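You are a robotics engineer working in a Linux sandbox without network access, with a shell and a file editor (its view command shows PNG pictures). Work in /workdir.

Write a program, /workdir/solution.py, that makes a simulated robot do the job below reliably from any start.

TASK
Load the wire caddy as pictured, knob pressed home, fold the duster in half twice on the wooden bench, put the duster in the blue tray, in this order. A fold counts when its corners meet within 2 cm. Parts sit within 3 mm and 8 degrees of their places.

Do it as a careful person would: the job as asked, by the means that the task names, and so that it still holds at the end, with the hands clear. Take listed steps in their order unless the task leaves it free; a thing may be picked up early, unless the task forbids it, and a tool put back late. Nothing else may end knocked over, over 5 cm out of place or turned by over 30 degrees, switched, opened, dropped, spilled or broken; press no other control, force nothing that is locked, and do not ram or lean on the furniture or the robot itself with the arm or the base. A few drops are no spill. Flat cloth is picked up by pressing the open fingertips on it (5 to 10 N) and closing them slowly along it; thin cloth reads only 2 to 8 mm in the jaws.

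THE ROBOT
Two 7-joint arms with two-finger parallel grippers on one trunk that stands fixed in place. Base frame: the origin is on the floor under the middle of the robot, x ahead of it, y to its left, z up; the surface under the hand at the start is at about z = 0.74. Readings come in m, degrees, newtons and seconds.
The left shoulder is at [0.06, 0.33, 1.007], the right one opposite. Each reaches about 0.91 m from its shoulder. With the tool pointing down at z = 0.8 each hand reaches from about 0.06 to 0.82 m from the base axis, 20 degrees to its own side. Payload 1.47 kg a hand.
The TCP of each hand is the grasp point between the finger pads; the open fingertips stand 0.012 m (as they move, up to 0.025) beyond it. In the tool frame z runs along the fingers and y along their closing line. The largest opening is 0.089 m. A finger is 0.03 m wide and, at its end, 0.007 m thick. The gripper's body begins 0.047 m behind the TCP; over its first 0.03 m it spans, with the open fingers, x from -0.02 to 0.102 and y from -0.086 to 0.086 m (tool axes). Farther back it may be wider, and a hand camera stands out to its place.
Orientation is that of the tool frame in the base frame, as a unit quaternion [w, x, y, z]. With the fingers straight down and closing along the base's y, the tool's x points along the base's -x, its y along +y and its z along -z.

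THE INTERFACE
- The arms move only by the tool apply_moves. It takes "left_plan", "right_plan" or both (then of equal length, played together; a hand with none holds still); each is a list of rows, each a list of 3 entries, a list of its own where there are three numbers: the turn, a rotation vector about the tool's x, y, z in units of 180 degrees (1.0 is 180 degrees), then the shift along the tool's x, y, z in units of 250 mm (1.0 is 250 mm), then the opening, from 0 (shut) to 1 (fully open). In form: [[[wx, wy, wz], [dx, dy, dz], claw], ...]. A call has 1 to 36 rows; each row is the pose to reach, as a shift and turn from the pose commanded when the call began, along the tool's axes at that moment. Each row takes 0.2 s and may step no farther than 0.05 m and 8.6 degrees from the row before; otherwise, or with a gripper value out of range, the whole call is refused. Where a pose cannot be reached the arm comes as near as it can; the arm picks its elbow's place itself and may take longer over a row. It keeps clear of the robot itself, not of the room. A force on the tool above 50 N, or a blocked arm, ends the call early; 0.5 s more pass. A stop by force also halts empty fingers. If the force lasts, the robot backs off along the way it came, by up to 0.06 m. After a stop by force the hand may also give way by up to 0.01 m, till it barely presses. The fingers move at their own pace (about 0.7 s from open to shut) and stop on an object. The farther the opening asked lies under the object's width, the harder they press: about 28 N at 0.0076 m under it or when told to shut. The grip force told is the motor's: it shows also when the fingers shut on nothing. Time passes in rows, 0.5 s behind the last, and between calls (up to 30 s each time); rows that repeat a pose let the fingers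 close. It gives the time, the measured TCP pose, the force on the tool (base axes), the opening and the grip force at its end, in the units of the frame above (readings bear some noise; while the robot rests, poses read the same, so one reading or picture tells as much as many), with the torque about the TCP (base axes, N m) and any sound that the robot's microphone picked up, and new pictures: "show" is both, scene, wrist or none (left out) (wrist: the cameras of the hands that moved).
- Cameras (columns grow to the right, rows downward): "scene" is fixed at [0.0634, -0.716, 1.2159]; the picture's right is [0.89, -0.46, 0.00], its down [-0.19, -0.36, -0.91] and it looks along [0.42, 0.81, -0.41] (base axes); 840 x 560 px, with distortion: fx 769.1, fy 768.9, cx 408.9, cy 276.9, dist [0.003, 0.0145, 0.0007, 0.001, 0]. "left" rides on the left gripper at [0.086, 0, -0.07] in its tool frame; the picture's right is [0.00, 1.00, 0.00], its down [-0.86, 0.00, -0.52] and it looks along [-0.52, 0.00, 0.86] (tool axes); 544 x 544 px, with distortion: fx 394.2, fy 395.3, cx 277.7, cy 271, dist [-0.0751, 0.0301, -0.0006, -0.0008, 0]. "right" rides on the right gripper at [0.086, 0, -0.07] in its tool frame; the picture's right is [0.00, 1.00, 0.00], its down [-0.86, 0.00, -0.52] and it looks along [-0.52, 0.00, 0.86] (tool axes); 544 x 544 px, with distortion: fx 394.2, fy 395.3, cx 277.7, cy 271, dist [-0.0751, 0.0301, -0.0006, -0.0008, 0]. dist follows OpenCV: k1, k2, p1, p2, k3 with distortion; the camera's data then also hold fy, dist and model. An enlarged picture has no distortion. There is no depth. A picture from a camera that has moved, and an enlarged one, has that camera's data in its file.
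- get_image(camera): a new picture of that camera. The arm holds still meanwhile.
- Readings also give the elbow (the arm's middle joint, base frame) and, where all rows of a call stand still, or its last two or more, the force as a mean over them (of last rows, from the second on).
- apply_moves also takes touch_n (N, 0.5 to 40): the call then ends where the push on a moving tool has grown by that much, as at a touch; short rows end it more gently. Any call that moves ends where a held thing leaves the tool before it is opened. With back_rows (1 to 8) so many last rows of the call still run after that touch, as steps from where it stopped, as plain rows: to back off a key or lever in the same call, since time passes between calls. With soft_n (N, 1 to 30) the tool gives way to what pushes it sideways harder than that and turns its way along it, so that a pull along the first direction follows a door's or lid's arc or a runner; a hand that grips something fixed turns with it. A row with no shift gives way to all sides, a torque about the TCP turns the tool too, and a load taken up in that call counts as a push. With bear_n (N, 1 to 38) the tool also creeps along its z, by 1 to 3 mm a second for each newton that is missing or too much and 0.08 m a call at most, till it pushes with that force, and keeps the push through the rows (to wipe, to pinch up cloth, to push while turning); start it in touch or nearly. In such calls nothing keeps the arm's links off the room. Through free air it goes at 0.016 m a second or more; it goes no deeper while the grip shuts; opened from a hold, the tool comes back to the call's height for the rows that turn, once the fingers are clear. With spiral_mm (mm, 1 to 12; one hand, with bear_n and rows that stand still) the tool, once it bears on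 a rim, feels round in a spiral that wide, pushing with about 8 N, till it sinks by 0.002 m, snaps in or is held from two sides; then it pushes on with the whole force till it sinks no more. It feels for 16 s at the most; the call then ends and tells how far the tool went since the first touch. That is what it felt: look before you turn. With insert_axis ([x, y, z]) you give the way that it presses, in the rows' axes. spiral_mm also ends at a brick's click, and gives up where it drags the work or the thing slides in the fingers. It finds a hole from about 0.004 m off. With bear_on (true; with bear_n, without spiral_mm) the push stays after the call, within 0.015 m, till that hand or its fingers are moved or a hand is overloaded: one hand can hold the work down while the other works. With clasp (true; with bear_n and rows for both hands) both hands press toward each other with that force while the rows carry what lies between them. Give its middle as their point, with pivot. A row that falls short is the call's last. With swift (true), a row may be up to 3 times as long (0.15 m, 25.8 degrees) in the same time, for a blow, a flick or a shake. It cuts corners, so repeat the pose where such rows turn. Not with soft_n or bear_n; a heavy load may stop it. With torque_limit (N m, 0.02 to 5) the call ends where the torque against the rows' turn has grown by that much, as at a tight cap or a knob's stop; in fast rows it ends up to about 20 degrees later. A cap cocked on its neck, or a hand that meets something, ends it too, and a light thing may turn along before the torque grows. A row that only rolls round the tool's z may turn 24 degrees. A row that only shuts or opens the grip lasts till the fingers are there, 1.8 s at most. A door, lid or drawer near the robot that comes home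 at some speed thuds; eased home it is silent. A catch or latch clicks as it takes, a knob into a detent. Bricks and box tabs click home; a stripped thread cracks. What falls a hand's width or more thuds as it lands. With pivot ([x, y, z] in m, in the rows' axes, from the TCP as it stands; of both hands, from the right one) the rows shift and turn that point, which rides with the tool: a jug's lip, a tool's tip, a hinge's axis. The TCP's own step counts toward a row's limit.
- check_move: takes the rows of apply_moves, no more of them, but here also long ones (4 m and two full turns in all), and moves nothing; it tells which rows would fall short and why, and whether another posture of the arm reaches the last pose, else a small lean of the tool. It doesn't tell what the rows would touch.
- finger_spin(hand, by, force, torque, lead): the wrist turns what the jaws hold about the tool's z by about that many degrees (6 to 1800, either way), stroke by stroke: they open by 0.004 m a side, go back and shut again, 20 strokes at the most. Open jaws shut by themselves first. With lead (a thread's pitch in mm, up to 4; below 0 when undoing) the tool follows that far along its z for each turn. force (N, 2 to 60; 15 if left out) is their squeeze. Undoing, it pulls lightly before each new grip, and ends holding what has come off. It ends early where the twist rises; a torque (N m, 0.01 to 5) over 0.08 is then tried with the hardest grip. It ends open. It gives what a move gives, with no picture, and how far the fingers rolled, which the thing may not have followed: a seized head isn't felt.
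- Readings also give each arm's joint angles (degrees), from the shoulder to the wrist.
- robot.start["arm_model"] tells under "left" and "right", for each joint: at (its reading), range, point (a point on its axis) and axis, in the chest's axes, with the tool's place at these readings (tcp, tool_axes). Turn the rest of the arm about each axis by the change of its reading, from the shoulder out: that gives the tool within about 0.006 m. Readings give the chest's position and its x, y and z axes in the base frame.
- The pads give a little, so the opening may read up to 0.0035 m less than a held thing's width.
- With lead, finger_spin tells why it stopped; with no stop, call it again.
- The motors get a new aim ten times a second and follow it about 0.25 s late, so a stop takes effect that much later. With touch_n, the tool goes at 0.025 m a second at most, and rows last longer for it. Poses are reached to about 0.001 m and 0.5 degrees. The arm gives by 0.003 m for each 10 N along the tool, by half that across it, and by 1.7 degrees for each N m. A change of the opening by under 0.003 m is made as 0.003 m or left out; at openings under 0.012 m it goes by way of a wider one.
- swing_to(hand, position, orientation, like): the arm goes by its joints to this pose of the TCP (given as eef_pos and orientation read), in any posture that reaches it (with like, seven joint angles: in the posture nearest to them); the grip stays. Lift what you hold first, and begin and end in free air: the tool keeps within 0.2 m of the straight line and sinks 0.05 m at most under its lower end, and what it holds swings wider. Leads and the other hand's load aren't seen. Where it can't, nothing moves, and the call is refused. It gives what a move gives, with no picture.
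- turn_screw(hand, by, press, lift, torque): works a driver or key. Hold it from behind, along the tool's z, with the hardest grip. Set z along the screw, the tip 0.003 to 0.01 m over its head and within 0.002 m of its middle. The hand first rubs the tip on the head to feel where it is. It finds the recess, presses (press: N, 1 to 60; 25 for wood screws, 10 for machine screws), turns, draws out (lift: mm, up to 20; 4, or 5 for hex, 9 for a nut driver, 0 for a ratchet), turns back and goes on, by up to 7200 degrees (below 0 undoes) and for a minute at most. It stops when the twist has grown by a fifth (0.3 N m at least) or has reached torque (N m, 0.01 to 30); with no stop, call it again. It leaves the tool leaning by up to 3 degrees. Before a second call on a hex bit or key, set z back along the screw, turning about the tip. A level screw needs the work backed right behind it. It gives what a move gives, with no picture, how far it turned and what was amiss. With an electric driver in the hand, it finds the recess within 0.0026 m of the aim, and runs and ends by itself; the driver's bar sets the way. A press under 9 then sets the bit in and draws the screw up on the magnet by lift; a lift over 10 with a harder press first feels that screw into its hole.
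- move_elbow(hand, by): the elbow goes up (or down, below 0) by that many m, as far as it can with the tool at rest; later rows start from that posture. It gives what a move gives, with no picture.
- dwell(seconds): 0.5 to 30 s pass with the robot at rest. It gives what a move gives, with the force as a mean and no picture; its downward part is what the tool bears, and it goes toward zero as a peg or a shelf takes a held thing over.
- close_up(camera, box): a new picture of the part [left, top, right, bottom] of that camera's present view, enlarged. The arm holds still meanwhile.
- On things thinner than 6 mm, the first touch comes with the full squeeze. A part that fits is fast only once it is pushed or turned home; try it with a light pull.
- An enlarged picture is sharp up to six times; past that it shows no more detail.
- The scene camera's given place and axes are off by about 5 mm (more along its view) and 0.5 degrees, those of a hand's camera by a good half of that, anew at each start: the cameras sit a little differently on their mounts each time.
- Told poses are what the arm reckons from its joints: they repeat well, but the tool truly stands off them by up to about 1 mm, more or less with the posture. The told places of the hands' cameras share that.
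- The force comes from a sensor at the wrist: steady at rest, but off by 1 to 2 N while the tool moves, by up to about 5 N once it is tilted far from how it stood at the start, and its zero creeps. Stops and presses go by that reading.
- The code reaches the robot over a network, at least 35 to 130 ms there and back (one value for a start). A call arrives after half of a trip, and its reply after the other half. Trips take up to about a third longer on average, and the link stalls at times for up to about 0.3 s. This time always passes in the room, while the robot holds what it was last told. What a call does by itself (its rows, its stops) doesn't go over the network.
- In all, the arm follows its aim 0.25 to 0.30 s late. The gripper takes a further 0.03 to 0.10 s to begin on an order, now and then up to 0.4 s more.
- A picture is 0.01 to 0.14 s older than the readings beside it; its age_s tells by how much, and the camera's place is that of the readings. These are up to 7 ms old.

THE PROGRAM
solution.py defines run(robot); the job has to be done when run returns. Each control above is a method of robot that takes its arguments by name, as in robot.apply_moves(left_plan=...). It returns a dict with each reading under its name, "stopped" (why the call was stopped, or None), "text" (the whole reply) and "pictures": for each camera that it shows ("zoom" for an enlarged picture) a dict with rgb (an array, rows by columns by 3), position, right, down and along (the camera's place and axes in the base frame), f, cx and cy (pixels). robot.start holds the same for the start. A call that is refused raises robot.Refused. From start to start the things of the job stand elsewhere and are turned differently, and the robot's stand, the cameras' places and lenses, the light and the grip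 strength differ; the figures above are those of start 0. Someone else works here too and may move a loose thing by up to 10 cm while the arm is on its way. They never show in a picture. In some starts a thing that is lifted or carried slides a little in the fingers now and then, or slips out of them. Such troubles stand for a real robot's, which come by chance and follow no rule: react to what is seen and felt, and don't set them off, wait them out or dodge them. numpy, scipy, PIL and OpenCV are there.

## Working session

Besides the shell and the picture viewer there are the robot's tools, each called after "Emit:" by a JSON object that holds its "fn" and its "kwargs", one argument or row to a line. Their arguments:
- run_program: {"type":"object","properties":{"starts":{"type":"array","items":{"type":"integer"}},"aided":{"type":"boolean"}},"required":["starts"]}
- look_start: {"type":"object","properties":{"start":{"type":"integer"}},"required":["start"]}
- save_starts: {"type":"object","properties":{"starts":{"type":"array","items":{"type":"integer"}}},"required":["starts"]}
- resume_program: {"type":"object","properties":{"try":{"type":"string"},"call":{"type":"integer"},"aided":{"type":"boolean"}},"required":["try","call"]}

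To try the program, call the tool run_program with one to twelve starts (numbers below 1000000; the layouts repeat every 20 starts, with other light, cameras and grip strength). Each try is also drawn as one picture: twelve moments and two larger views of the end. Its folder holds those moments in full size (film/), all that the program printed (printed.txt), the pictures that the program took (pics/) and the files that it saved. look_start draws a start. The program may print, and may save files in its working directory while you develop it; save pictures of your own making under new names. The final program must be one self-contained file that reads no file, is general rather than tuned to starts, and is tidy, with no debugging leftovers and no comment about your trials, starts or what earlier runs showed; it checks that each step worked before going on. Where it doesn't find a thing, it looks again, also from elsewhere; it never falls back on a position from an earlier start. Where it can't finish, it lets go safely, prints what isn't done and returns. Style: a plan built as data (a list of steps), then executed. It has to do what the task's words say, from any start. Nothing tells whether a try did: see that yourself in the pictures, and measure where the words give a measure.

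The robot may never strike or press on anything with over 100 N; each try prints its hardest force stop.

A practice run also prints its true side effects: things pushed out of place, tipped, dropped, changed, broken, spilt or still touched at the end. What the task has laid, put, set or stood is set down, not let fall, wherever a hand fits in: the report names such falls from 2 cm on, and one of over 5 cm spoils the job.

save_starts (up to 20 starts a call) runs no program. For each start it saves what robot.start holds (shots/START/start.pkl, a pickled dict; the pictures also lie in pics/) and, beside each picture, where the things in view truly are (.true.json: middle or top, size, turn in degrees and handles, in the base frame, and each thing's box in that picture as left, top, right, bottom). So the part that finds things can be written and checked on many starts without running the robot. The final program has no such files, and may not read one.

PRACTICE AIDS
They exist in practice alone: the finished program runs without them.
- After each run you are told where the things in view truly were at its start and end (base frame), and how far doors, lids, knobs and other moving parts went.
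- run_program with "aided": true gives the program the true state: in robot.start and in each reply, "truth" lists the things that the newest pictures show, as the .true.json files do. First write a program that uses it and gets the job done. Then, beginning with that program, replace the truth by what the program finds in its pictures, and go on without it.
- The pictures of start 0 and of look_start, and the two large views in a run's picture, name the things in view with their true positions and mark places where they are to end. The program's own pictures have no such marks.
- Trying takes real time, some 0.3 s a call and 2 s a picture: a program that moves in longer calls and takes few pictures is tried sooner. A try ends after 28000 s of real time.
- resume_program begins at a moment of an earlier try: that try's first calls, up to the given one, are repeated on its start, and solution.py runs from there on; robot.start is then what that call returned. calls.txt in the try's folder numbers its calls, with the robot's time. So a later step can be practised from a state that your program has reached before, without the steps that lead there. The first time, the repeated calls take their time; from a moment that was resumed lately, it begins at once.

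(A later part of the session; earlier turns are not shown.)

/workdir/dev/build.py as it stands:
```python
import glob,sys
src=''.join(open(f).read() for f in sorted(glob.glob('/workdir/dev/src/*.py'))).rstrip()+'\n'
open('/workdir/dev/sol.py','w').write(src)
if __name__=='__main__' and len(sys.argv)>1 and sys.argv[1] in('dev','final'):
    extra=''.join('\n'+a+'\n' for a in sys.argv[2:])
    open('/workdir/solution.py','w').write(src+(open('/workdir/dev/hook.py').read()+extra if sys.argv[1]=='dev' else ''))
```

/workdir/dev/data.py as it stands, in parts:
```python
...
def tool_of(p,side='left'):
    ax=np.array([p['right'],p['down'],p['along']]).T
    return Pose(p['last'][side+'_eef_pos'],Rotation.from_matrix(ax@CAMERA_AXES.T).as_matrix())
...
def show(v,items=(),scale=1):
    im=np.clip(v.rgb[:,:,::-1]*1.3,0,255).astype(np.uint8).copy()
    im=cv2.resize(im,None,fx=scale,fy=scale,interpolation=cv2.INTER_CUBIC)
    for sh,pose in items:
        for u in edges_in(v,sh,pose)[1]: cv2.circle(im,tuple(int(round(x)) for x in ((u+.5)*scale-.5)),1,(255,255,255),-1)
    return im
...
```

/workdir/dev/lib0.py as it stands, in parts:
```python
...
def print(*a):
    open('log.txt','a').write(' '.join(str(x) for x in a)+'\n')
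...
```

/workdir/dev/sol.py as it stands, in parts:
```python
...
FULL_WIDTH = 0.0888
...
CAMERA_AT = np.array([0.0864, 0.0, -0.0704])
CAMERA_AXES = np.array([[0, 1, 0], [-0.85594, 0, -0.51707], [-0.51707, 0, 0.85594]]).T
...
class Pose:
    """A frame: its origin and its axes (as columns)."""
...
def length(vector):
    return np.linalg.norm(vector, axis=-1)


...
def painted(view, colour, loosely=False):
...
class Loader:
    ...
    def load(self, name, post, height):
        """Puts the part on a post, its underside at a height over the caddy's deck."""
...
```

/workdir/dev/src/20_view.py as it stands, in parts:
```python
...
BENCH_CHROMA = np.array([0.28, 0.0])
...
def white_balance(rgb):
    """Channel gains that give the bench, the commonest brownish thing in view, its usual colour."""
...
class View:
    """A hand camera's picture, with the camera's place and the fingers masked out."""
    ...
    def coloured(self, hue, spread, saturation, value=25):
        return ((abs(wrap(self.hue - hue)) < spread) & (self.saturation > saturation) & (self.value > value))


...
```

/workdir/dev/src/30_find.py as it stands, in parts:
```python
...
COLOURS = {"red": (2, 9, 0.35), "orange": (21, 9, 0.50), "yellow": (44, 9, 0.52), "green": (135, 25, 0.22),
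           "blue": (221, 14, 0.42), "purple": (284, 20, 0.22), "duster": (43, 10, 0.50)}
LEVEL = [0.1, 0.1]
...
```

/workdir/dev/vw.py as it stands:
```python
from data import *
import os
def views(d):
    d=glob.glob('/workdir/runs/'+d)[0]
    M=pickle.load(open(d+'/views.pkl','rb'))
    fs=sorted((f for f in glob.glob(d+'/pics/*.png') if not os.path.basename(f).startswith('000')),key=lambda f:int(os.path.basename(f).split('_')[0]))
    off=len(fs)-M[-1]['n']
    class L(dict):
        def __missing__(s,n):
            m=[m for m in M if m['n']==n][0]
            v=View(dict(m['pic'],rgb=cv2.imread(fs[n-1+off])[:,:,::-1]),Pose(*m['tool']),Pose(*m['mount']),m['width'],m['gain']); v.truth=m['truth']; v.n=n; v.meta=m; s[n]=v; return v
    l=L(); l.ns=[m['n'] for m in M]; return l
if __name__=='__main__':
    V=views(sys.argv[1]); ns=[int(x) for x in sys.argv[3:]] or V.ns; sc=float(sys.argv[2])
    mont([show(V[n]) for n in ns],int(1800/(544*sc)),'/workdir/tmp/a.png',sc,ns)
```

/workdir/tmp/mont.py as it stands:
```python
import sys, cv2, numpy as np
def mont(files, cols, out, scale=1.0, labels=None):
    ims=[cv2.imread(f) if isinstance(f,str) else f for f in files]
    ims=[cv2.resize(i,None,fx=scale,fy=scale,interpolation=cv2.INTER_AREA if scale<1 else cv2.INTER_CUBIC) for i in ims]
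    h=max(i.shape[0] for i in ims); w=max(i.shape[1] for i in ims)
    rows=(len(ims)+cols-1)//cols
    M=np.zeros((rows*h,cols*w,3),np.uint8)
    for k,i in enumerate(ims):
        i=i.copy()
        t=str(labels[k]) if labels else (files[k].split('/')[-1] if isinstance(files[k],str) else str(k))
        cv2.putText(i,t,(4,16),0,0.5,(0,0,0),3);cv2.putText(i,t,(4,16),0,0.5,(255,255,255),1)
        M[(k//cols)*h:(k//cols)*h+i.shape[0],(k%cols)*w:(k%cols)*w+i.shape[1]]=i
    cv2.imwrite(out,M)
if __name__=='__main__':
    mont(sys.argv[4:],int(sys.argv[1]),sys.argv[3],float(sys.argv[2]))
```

View /workdir/tmp/a.png

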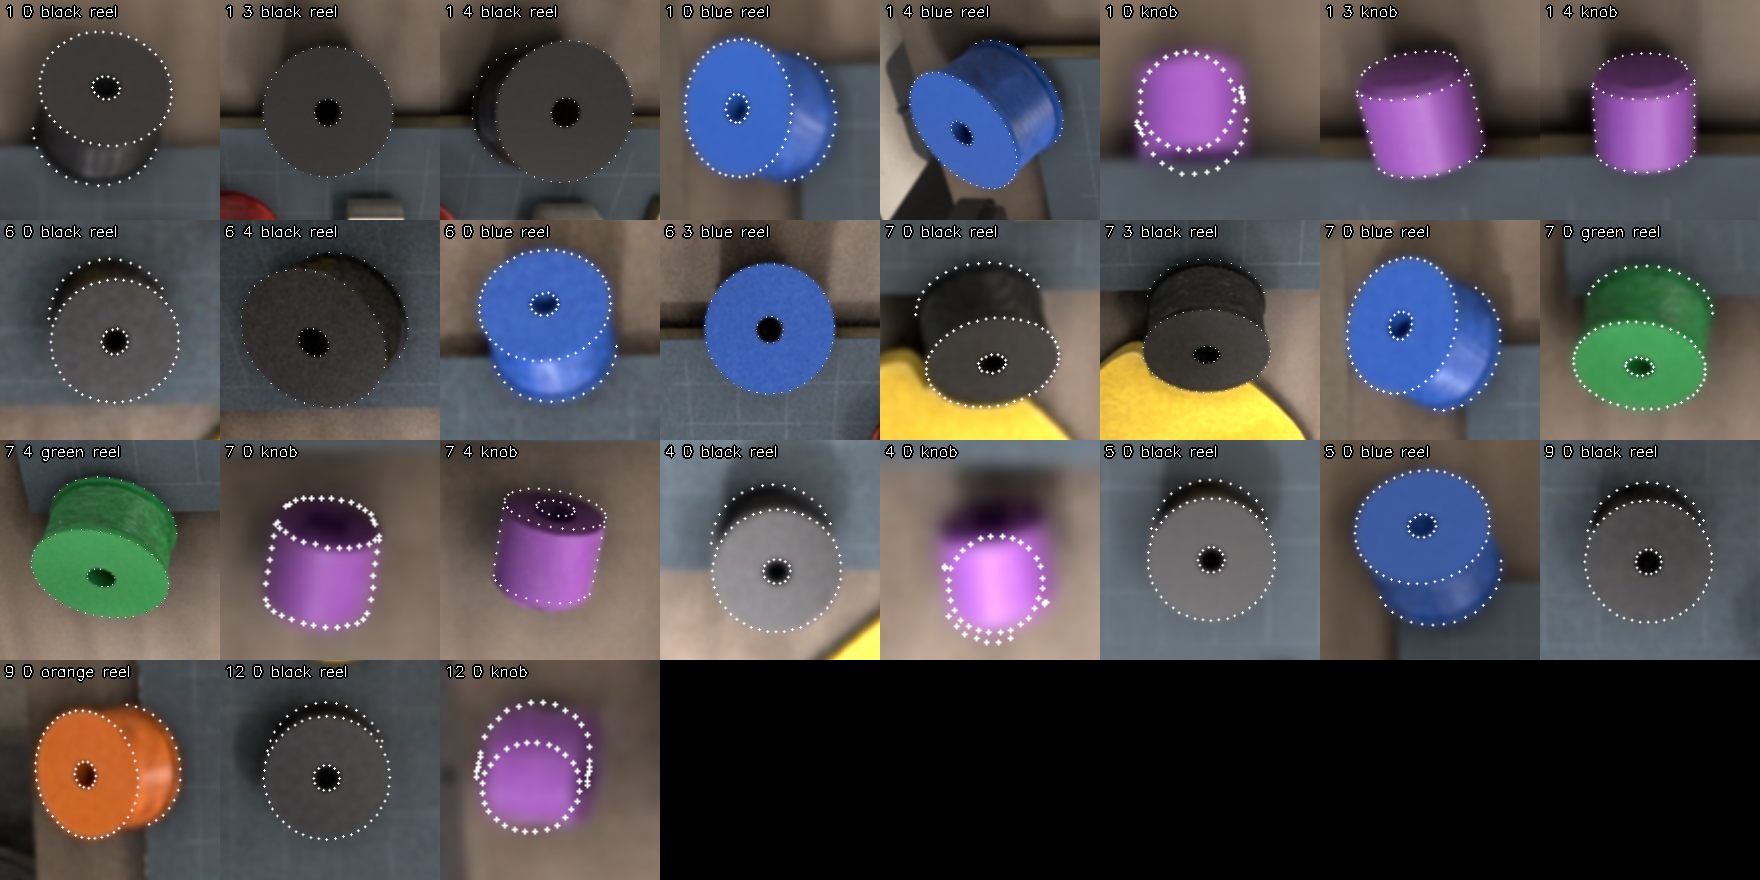

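```bash
cd /workdir/dev; cat t6.py data.py; ls -lat /workdir/tmp | head; sed -n 228,245p src/60_duster.py; nproc; free -g
```

```text
from vw import *
np.set_printoptions(precision=3,suppress=True,linewidth=150)
ims=[]
for s in range(20):
    st=pickle.load(open(f'/workdir/shots/{s}/start.pkl','rb'))
    p=dict(st['pictures']['right'],last=st); 
    v=View(p,tool_of(p,'right'),Pose(CAMERA_AT,CAMERA_AXES),FULL_WIDTH,white_balance(p['rgb']))
    c,whole=find_cloth(v,np.array([.5,.1]),0.745)
    if c is None: print(s,None); continue
    H=c.hems()
    print(s,whole,len(c.corners()),[(round(f,1),a.at[:2],b.at[:2]) for f,a,b in H[:2]])
    im=show(v)
    for u in v.project(c.outline+Z*.745): cv2.circle(im,tuple(np.int32(u)),1,(255,0,0),-1)
    for k in c.corners(): cv2.putText(im,'%.1f'%k.flaw,tuple(np.int32(v.project(k.at+Z*.745))),0,.8,(0,0,255),2)
    if H: cv2.line(im,*[tuple(np.int32(v.project(k.at+Z*.745))) for k in H[0][1:]],(255,255,255),2)
    ims.append(im)
mont(ims,7,'/workdir/tmp/a.png',0.47)
import sys,pickle,glob,numpy as np,cv2
sys.path.insert(0,'/workdir/tmp'); sys.path.insert(0,'/workdir/dev')
exec(open('/workdir/dev/build.py').read())
from sol import *
from mont import mont
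def tool_of(p,side='left'):
    ax=np.array([p['right'],p['down'],p['along']]).T
    return Pose(p['last'][side+'_eef_pos'],Rotation.from_matrix(ax@CAMERA_AXES.T).as_matrix())
def load_run(d,names):
    ps=[pickle.load(open(f'{d}/{n}.pkl','rb')) for n in names]
    mount=find_mount(ps[:3]); gain=white_balance(ps[0]['rgb'])
    vs=[View(p,tool_of(p),mount,FULL_WIDTH,gain) for p in ps]
    for v,p in zip(vs,ps): v.truth=p['truth']
    return mount,gain,vs
def runs():
    for s in (1,6,7): yield s,load_run(f'/workdir/runs/005_start{s}',['survey','cad90','cad20','part0','part1','part2'])
    for s in (4,5,9,12): yield s,load_run(f'/workdir/runs/006_start{s}',[f'v{k}' for k in range(11)])
def show(v,items=(),scale=1):
    im=np.clip(v.rgb[:,:,::-1]*1.3,0,255).astype(np.uint8).copy()
    im=cv2.resize(im,None,fx=scale,fy=scale,interpolation=cv2.INTER_CUBIC)
    for sh,pose in items:
        for u in edges_in(v,sh,pose)[1]: cv2.circle(im,tuple(int(round(x)) for x in ((u+.5)*scale-.5)),1,(255,255,255),-1)
    return im
def crop(v,im,at,r,scale,out=240):
    u=((v.project(np.array(at))+.5)*scale); h=r*394/length(at-v.camera.at)*scale
    M=np.array([[out/2/h,0,out/2-u[0]*out/2/h],[0,out/2/h,out/2-u[1]*out/2/h]]); return cv2.warpAffine(im,M,(out,out),flags=cv2.INTER_AREA)
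total 2696
-rw-r--r-- 1 agent agent 1266544 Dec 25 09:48 a.png
-rw-r--r-- 1 agent agent 1473743 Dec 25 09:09 b.png
-rw-r--r-- 1 agent agent     848 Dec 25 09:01 last.py
drwxr-xr-x 2 agent agent    4096 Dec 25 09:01 .
drwxr-xr-x 8 agent agent    4096 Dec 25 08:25 ..
-rw-r--r-- 1 agent agent     862 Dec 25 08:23 mont.py
        widths = [pinch.opening] * 2 + list(np.linspace(pinch.opening, 0, 8)[1:]) + [0] * 2
        creep = {side: [inwards[side] * (pinch.opening - max(width, layers * LAYER)) / 2 for width in widths]
                 for side in hands}
        rig.fingers({side: widths for side in hands}, creep, bear_n=pinch.force)
        self.holding(hands, pinch.least)

    def release(self, sides, opening=0.036):
        """Opens the fingers and draws them out along their length."""
        rig = self.rig
        rig.fingers({side: [0.6 * opening, opening, opening] for side in sides})
        outs = {side: along_fingers(rig.pose(side), -0.05) for side in sides}
        rig.play({side: [out.moved(rig.pose(side).axes[:, 2] * 0.025), out, out.at_height(max(CLEAR_Z, out.at[2]))]
                  for side, out in outs.items()}, 0.02)

    def recover(self):
        """After a setback: lowers what the hands still hold onto the bench, and lets go."""
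        rig = self.rig
        shut = [side for side in SHOULDERS if rig.opening[side] == 0]
2
               total        used        free      shared  buff/cache   available
Mem:               3           0           3           0           0           3
Swap:              0           0           0
```

```bash
cd /workdir/dev; python3 t6.py; cp /workdir/tmp/a.png /workdir/tmp/t6.png; ls -la /workdir/tmp
```

```text
0 True 4 [(np.float64(4.3), array([0.551, 0.068]), array([0.479, 0.296]))]
1 True 4 [(np.float64(4.6), array([ 0.554, -0.027]), array([0.482, 0.202]))]
2 True 5 [(np.float64(4.7), array([0.653, 0.069]), array([0.584, 0.3  ])), (np.float64(6.6), array([0.584, 0.3  ]), array([0.498, 0.096]))]
3 True 5 [(np.float64(5.3), array([0.656, 0.02 ]), array([0.586, 0.251])), (np.float64(6.6), array([0.586, 0.251]), array([0.5  , 0.045]))]
4 True 4 [(np.float64(4.8), array([ 0.605, -0.032]), array([0.533, 0.201]))]
5 True 4 [(np.float64(7.0), array([0.579, 0.154]), array([ 0.497, -0.052])), (np.float64(7.6), array([ 0.648, -0.076]), array([0.579, 0.154]))]
6 True 4 [(np.float64(4.0), array([0.553, 0.07 ]), array([0.482, 0.303]))]
7 False 6 [(np.float64(6.5), array([0.706, 0.065]), array([0.666, 0.265])), (np.float64(8.2), array([0.666, 0.265]), array([0.551, 0.091]))]
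8 True 4 [(np.float64(4.8), array([0.605, 0.067]), array([0.535, 0.302]))]
9 False 4 [(np.float64(4.3), array([ 0.604, -0.078]), array([0.532, 0.153]))]
10 False 4 [(np.float64(4.3), array([0.548, 0.045]), array([0.486, 0.283])), (np.float64(10.1), array([0.38 , 0.126]), array([0.548, 0.045]))]
11 True 4 [(np.float64(4.5), array([ 0.652, -0.077]), array([0.583, 0.154]))]
12 False 5 [(np.float64(5.6), array([0.562, 0.013]), array([0.678, 0.113])), (np.float64(6.7), array([0.591, 0.253]), array([0.5  , 0.046]))]
13 True 4 [(np.float64(5.2), array([0.606, 0.018]), array([0.538, 0.249]))]
14 False 4 [(np.float64(4.7), array([ 0.598, -0.028]), array([0.527, 0.206]))]
15 True 5 [(np.float64(5.0), array([ 0.554, -0.079]), array([0.483, 0.153])), (np.float64(9.2), array([0.483, 0.153]), array([ 0.416, -0.084]))]
16 True 4 [(np.float64(4.6), array([ 0.549, -0.08 ]), array([0.48, 0.15])), (np.float64(9.2), array([0.48, 0.15]), array([ 0.411, -0.088]))]
17 True 5 [(np.float64(6.9), array([0.535, 0.255]), array([0.447, 0.049])), (np.float64(12.2), array([0.447, 0.049]), array([0.604, 0.022]))]
18 True 3 [(np.float64(5.3), array([0.597, 0.018]), array([0.524, 0.246])), (np.float64(9.2), array([0.428, 0.091]), array([0.597, 0.018]))]
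19 True 5 [(np.float64(6.2), array([0.584, 0.301]), array([0.499, 0.094])), (np.float64(7.2), array([0.676, 0.139]), array([0.584, 0.301]))]
total 5456
drwxr-xr-x 2 agent agent    4096 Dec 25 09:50 .
drwxr-xr-x 8 agent agent    4096 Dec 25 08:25 ..
-rw-r--r-- 1 agent agent 2045412 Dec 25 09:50 a.png
-rw-r--r-- 1 agent agent 1473743 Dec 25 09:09 b.png
-rw-r--r-- 1 agent agent     848 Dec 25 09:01 last.py
-rw-r--r-- 1 agent agent     862 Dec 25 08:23 mont.py
-rw-r--r-- 1 agent agent 2045412 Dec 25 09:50 t6.png
```

View /workdir/tmp/t6.png

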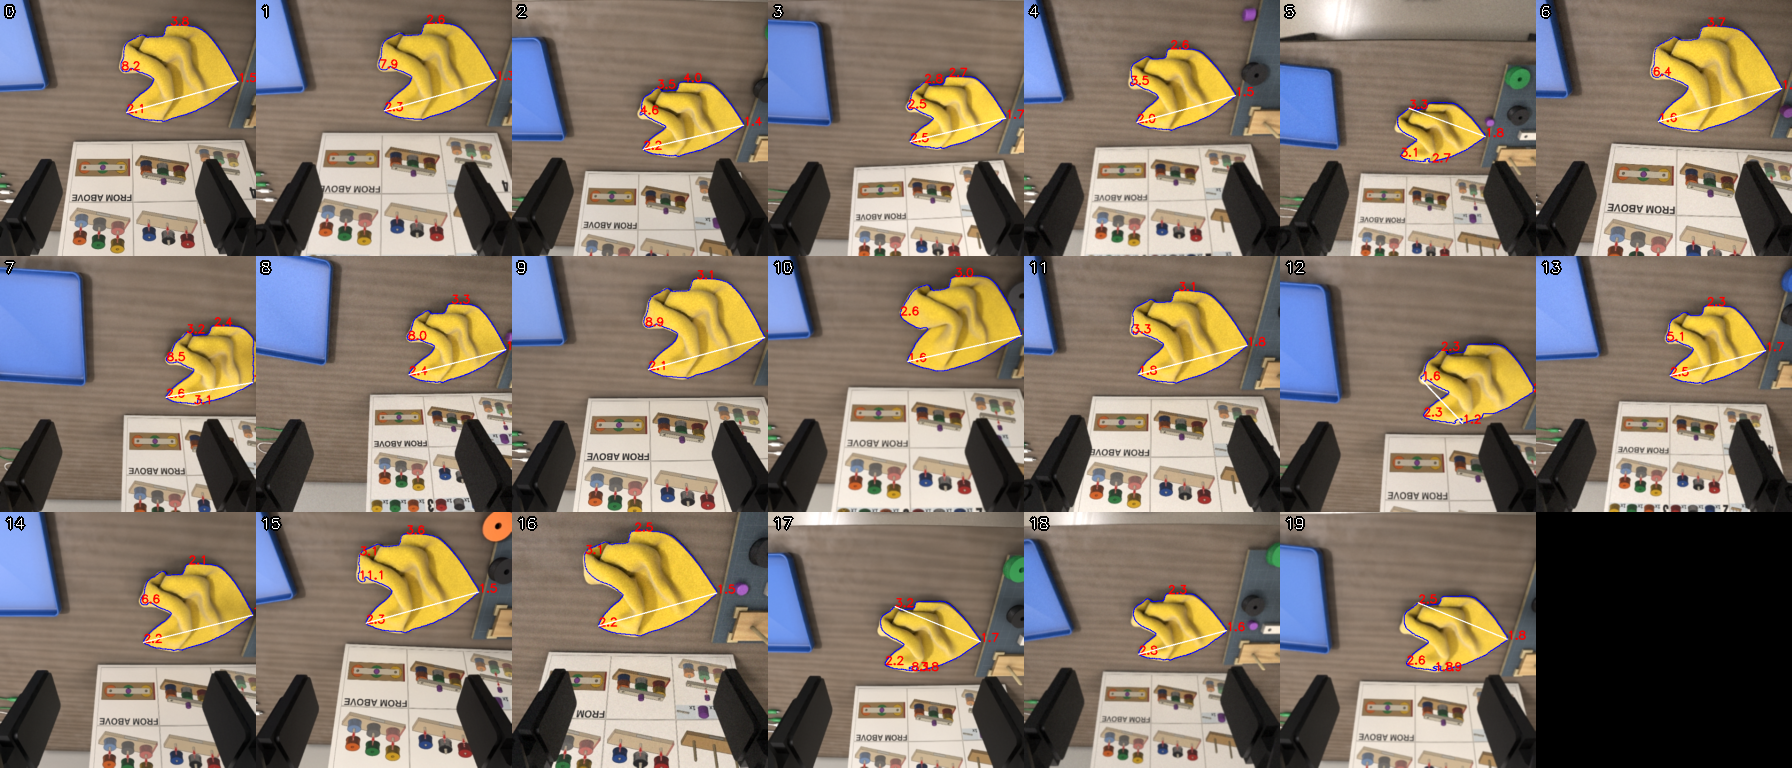

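```bash
cd /workdir/dev; cat > t7.py <<'E'
from vw import *
np.set_printoptions(precision=2,suppress=True,linewidth=150)
ims=[]
for s in (5,12,17,19,7,0,10,15):
    st=pickle.load(open(f'/workdir/shots/{s}/start.pkl','rb'))
    p=dict(st['pictures']['right'],last=st); 
    v=View(p,tool_of(p,'right'),Pose(CAMERA_AT,CAMERA_AXES),FULL_WIDTH,white_balance(p['rgb']))
    m=v.coloured(43,16,0.42,60).astype(np.uint8)
    n,l,stt,_=cv2.connectedComponentsWithStats(m); k=1+stt[1:,4].argmax(); m=cv2.erode((l==k).astype(np.uint8),np.ones((5,5)))>0
    print(s,white_balance(p['rgb']),'hue',np.percentile(v.hue[m],[.5,5,50,95,99.5]),'sat',np.percentile(v.saturation[m],[.5,5,50,95,99.5]),'val',np.percentile(v.value[m],[.5,50,99.5]), 'raw max',np.percentile(p['rgb'][m],95,axis=0))
    b=(length(np.dstack([v.warmth,v.greenness])-BENCH_CHROMA)<.2)&(v.value>50)&(v.value<140)
    print('   bench hue',np.percentile(v.hue[b],[.5,5,50,95,99.5]),'sat',np.percentile(v.saturation[b],[.5,5,50,95,99.5]))
    im=show(v); im[painted(v,'duster')]//=2
    ims+=[im]
mont(ims,4,'/workdir/tmp/a.png',0.8)
E
python3 t7.py
```

```text
5 [1.02 1.01 1.01] hue [39.63 41.36 44.99 46.41 46.87] sat [0.49 0.55 0.7  0.75 0.78] val [ 77.89 183.75 210.69] raw max [201. 172.  87.]
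   bench hue [18.08 24.95 28.49 34.96 46.13] sat [0.1  0.15 0.24 0.28 0.35]
12 [1.07 1.09 1.1 ] hue [40.27 42.03 45.2  46.5  46.9 ] sat [0.47 0.53 0.7  0.75 0.77] val [ 77.97 176.26 206.33] raw max [189. 158.  81.]
   bench hue [21.1  24.94 27.86 30.71 38.1 ] sat [0.1  0.18 0.25 0.28 0.34]
17 [0.89 0.88 0.89] hue [40.04 41.85 45.88 46.95 47.28] sat [0.47 0.54 0.7  0.75 0.78] val [ 77.96 180.65 202.28] raw max [224. 193.  97.]
   bench hue [23.3  26.32 28.01 33.17 41.43] sat [0.09 0.17 0.25 0.27 0.35]
19 [0.91 0.9  0.85] hue [39.99 41.77 45.34 46.41 46.71] sat [0.46 0.53 0.69 0.74 0.76] val [ 77.76 185.85 207.73] raw max [226. 194. 108.]
   bench hue [21.99 25.71 27.8  32.64 40.7 ] sat [0.09 0.17 0.25 0.28 0.35]
7 [0.89 0.98 1.04] hue [40.33 41.55 44.73 46.57 46.97] sat [0.49 0.54 0.69 0.74 0.77] val [ 78.19 172.79 206.57] raw max [228. 176.  81.]
   bench hue [20.07 25.79 27.9  31.95 36.76] sat [0.09 0.16 0.25 0.28 0.34]
0 [0.87 0.85 0.82] hue [40.46 41.92 45.18 45.96 46.25] sat [0.5  0.56 0.71 0.75 0.78] val [ 87.14 175.36 202.42] raw max [227. 195.  96.]
   bench hue [13.76 26.1  28.   34.26 41.26] sat [0.09 0.14 0.25 0.29 0.36]
10 [1.08 1.12 1.14] hue [40.45 42.05 45.89 46.73 47.05] sat [0.52 0.58 0.73 0.76 0.8 ] val [ 85.35 172.69 198.09] raw max [180. 145.  61.]
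   bench hue [14.42 26.24 27.96 34.43 44.2 ] sat [0.09 0.16 0.25 0.28 0.36]
15 [1.11 1.13 1.08] hue [39.94 41.82 45.63 46.46 46.73] sat [0.49 0.58 0.73 0.78 0.81] val [ 87.25 181.33 204.35] raw max [180. 150.  73.]
   bench hue [14.47 25.86 27.82 34.59 41.15] sat [0.09 0.14 0.25 0.28 0.36]
```

View /workdir/tmp/a.png

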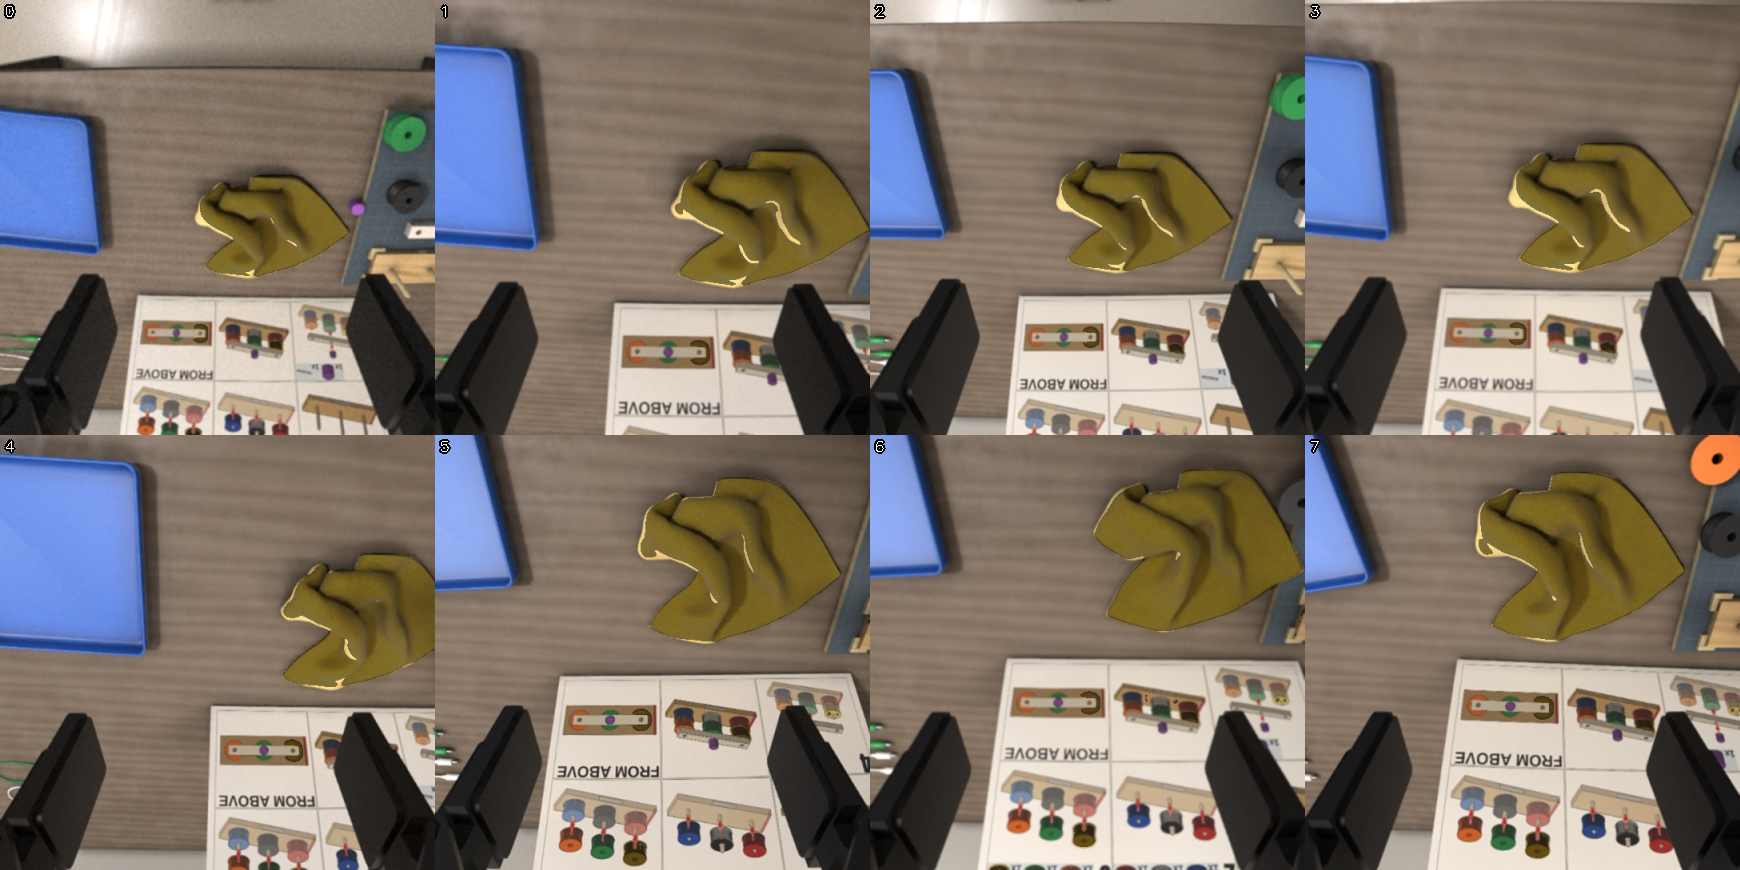

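```bash
cd /workdir/dev; sed -i 's/"duster": (43, 10, 0.50)/"duster": (45, 7, 0.40)/' src/30_find.py; python3 t6.py | cut -c1-110; python3 build.py dev "PLAN=PLAN[:1]+PLAN[10:]"
```

```text
0 True 4 [(np.float64(4.1), array([0.55 , 0.067]), array([0.48 , 0.297]))]
1 True 4 [(np.float64(4.3), array([ 0.554, -0.028]), array([0.482, 0.203]))]
2 True 5 [(np.float64(5.0), array([0.652, 0.067]), array([0.586, 0.301])), (np.float64(7.4), array([0.586, 0.3
3 True 5 [(np.float64(4.7), array([0.657, 0.018]), array([0.585, 0.253])), (np.float64(6.1), array([0.585, 0.2
4 True 4 [(np.float64(4.7), array([ 0.606, -0.033]), array([0.533, 0.201]))]
5 True 4 [(np.float64(6.3), array([ 0.651, -0.077]), array([0.58 , 0.154])), (np.float64(6.6), array([0.58 , 0
6 True 4 [(np.float64(4.5), array([0.553, 0.069]), array([0.482, 0.304]))]
7 False 5 [(np.float64(7.6), array([0.706, 0.064]), array([0.666, 0.266])), (np.float64(8.9), array([0.666, 0.
8 True 4 [(np.float64(5.3), array([0.603, 0.065]), array([0.533, 0.302]))]
9 False 4 [(np.float64(4.4), array([ 0.603, -0.08 ]), array([0.534, 0.153]))]
10 False 3 [(np.float64(4.5), array([0.546, 0.043]), array([0.486, 0.283]))]
11 True 4 [(np.float64(4.5), array([ 0.652, -0.078]), array([0.582, 0.155]))]
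12 False 4 [(np.float64(6.6), array([0.592, 0.253]), array([0.499, 0.045])), (np.float64(6.7), array([0.657, 0
13 True 4 [(np.float64(4.4), array([0.607, 0.016]), array([0.537, 0.25 ]))]
14 False 5 [(np.float64(4.4), array([ 0.598, -0.03 ]), array([0.527, 0.207])), (np.float64(7.1), array([0.527,
15 True 3 [(np.float64(4.8), array([ 0.556, -0.08 ]), array([0.483, 0.153]))]
16 True 4 [(np.float64(4.4), array([ 0.551, -0.081]), array([0.48 , 0.151]))]
17 True 4 [(np.float64(5.2), array([0.607, 0.021]), array([0.536, 0.257])), (np.float64(7.3), array([0.536, 0.
18 True 4 [(np.float64(4.9), array([0.595, 0.015]), array([0.526, 0.247])), (np.float64(5.8), array([0.526, 0.
19 True 4 [(np.float64(5.0), array([0.655, 0.067]), array([0.585, 0.302])), (np.float64(6.9), array([0.585, 0.
```

Emit:
{"fn": "run_program", "kwargs": {
  "starts": [20,22,35],
  "aided": true
}}

```text
start 20: the program ran to its end; ended at 127 s after 60 calls; force stops 0; side effects: none; picture: runs/012_start20/film.png
truly, at the start (base frame, m): wire reel middle [0.408, 0.529, 0.763], turned -90.0 degrees; wire reel middle [0.424, 0.344, 0.763], turned -171.0 degrees; wire reel middle [0.281, 0.517, 0.76], turned -162.0 degrees; wire reel middle [0.398, 0.469, 0.763], turned -7.0 degrees; wire reel middle [0.321, 0.338, 0.763], turned 103.0 degrees; wire reel middle [0.328, 0.445, 0.763], turned -90.0 degrees; top bar middle [0.469, 0.467, 0.758], turned -90.0 degrees; knob middle [0.355, 0.397, 0.759], turned -98.0 degrees; duster middle [0.46, 0.151, 0.758], its own corners [[0.4, 0.165, 0.743], [0.442, 0.083, 0.743], [0.553, 0.069, 0.743], [0.481, 0.3, 0.746]], 44% lying open; wooden bench top [0.645, 0.165, 0.74], turned -90.0 degrees; blue tray top [0.39, -0.197, 0.744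], turned -88.0 degrees; wire caddy board middle [0.44, 0.445, 0.748], turned -90.0 degrees; blue tray middle [0.39, -0.197, 0.752], turned -88.0 degrees; wire caddy middle [0.545, 0.445, 0.793], turned -90.0 degrees; wire caddy leaflet middle [0.726, 0.152, 0.873], turned -89.0 degrees; red plug middle [0.519, 0.626, 0.746], turned -1.0 degrees
truly, at the end (base frame, m): wire reel middle [0.408, 0.529, 0.763], turned -90.0 degrees; wire reel middle [0.424, 0.344, 0.763], turned -171.0 degrees; wire reel middle [0.281, 0.517, 0.76], turned -162.0 degrees; wire reel middle [0.398, 0.469, 0.763], turned -7.0 degrees; wire reel middle [0.321, 0.338, 0.763], turned 103.0 degrees; wire reel middle [0.328, 0.445, 0.763], turned -90.0 degrees; top bar middle [0.469, 0.467, 0.758], turned -90.0 degrees; knob middle [0.355, 0.397, 0.759], turned -98.0 degrees; duster middle [0.382, 0.115, 0.746], its own corners [[0.32, 0.249, 0.746], [0.325, -0.019, 0.743], [0.319, -0.017, 0.754], [0.316, 0.246, 0.753]], 52% lying open; wooden bench top [0.645, 0.165, 0.74], turned -90.0 degrees; blue tray top [0.39, -0.197, 0.744], turned -88.0 degrees; wire caddy board middle [0.44, 0.445, 0.748], turned -90.0 degrees; wire caddy middle [0.545, 0.445, 0.793], turned -90.0 degrees; wire caddy leaflet middle [0.726, 0.152, 0.873], turned -89.0 degrees; blue tray middle [0.39, -0.197, 0.752], turned -88.0 degrees; red plug middle [0.519, 0.626, 0.746], turned -1.0 degrees
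Stopped, because the duster is no longer where it was. Not done: duster folded twice; duster in the tray.

start 22: the program ran to its end; ended at 158 s after 81 calls; force stops 0; side effects: none; picture: runs/012_start22/film.png
truly, at the start (base frame, m): wire reel middle [0.493, 0.552, 0.763], turned 86.0 degrees; wire reel middle [0.492, 0.314, 0.763], turned -177.0 degrees; wire reel middle [0.428, 0.529, 0.763], turned -90.0 degrees; wire reel middle [0.508, 0.445, 0.763], turned -90.0 degrees; wire reel middle [0.383, 0.305, 0.76], turned 54.0 degrees; wire reel middle [0.433, 0.409, 0.763], turned 26.0 degrees; top bar middle [0.569, 0.467, 0.758], turned -90.0 degrees; knob middle [0.564, 0.361, 0.759], turned -54.0 degrees; duster middle [0.56, 0.151, 0.758], its own corners [[0.5, 0.165, 0.743], [0.542, 0.083, 0.743], [0.653, 0.069, 0.743], [0.581, 0.3, 0.746]], 44% lying open; wooden bench top [0.745, 0.165, 0.74], turned -90.0 degrees; blue tray top [0.508, -0.215, 0.744], turned -90.0 degrees; wire caddy board middle [0.54, 0.445, 0.748], turned -90.0 degrees; wire caddy middle [0.645, 0.445, 0.793], turned -90.0 degrees; red plug middle [0.619, 0.626, 0.746], turned -1.0 degrees; red plug middle [0.661, 0.626, 0.746], turned -179.0 degrees; black plug middle [0.694, 0.626, 0.746], turned -1.0 degrees
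truly, at the end (base frame, m): wire reel middle [0.493, 0.552, 0.763], turned 86.0 degrees; wire reel middle [0.492, 0.314, 0.763], turned -177.0 degrees; wire reel middle [0.428, 0.529, 0.763], turned -90.0 degrees; wire reel middle [0.383, 0.305, 0.76], turned 54.0 degrees; wire reel middle [0.433, 0.409, 0.763], turned 26.0 degrees; duster middle [0.425, 0.065, 0.752], its own corners [[0.358, 0.017, 0.761], [0.366, 0.005, 0.743], [0.358, 0.007, 0.749], [0.355, 0.004, 0.759]], 26% lying open; wooden bench top [0.745, 0.165, 0.74], turned -90.0 degrees; blue tray top [0.508, -0.215, 0.744], turned -90.0 degrees; blue tray middle [0.508, -0.215, 0.752], turned -90.0 degrees; wire caddy board middle [0.54, 0.445, 0.748], turned -90.0 degrees; wire caddy middle [0.645, 0.445, 0.793], turned -90.0 degrees; wire caddy leaflet middle [0.824, 0.125, 0.873], turned -91.0 degrees
Stopped, because the duster is not in the fingers. Not done: duster in the tray.

start 35: the program ran to its end; ended at 152 s after 67 calls; force stops 0; side effects: none; picture: runs/012_start35/film.png
truly, at the start (base frame, m): wire reel middle [0.395, 0.406, 0.763], turned -34.0 degrees; wire reel middle [0.437, 0.177, 0.763], turned 165.0 degrees; wire reel middle [0.296, 0.385, 0.763], turned -137.0 degrees; wire reel middle [0.408, 0.295, 0.763], turned -90.0 degrees; wire reel middle [0.279, 0.177, 0.76], turned 52.0 degrees; wire reel middle [0.367, 0.148, 0.759], turned 96.0 degrees; top bar middle [0.47, 0.369, 0.758], turned 81.0 degrees; knob middle [0.352, 0.203, 0.759], turned 69.0 degrees; duster middle [0.46, 0.001, 0.758], its own corners [[0.4, 0.015, 0.743], [0.442, -0.067, 0.743], [0.553, -0.081, 0.743], [0.481, 0.15, 0.746]], 44% lying open; wooden bench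 top [0.645, 0.015, 0.74], turned -90.0 degrees; blue tray top [0.398, -0.336, 0.744], turned -82.0 degrees; wire caddy board middle [0.44, 0.295, 0.748], turned -90.0 degrees; wire caddy middle [0.545, 0.295, 0.793], turned -90.0 degrees; wire caddy leaflet middle [0.712, 0.073, 0.873], turned -93.0 degrees; red plug middle [0.519, 0.476, 0.746], turned -1.0 degrees; red plug middle [0.561, 0.476, 0.746], turned -179.0 degrees
truly, at the end (base frame, m): wire reel middle [0.395, 0.406, 0.763], turned -34.0 degrees; wire reel middle [0.437, 0.177, 0.763], turned 165.0 degrees; wire reel middle [0.296, 0.385, 0.763], turned -137.0 degrees; wire reel middle [0.408, 0.295, 0.763], turned -90.0 degrees; wire reel middle [0.279, 0.177, 0.76], turned 52.0 degrees; wire reel middle [0.367, 0.145, 0.761], turned 7.0 degrees; top bar middle [0.47, 0.369, 0.758], turned 81.0 degrees; knob middle [0.352, 0.203, 0.759], turned 69.0 degrees; duster middle [0.381, -0.022, 0.746], its own corners [[0.317, 0.112, 0.743], [0.321, -0.157, 0.743], [0.316, -0.152, 0.751], [0.318, 0.11, 0.753]], 53% lying open; wooden bench top [0.645, 0.015, 0.74], turned -90.0 degrees; blue tray top [0.398, -0.336, 0.744], turned -82.0 degrees; wire caddy board middle [0.44, 0.295, 0.748], turned -90.0 degrees; wire caddy middle [0.545, 0.295, 0.793], turned -90.0 degrees; blue tray middle [0.398, -0.336, 0.752], turned -82.0 degrees; wire caddy leaflet middle [0.716, 0.075, 0.873], turned -92.0 degrees; red plug middle [0.519, 0.476, 0.746], turned -1.0 degrees
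Stopped, because the duster is not in the fingers. Not done: duster folded twice; duster in the tray.
```

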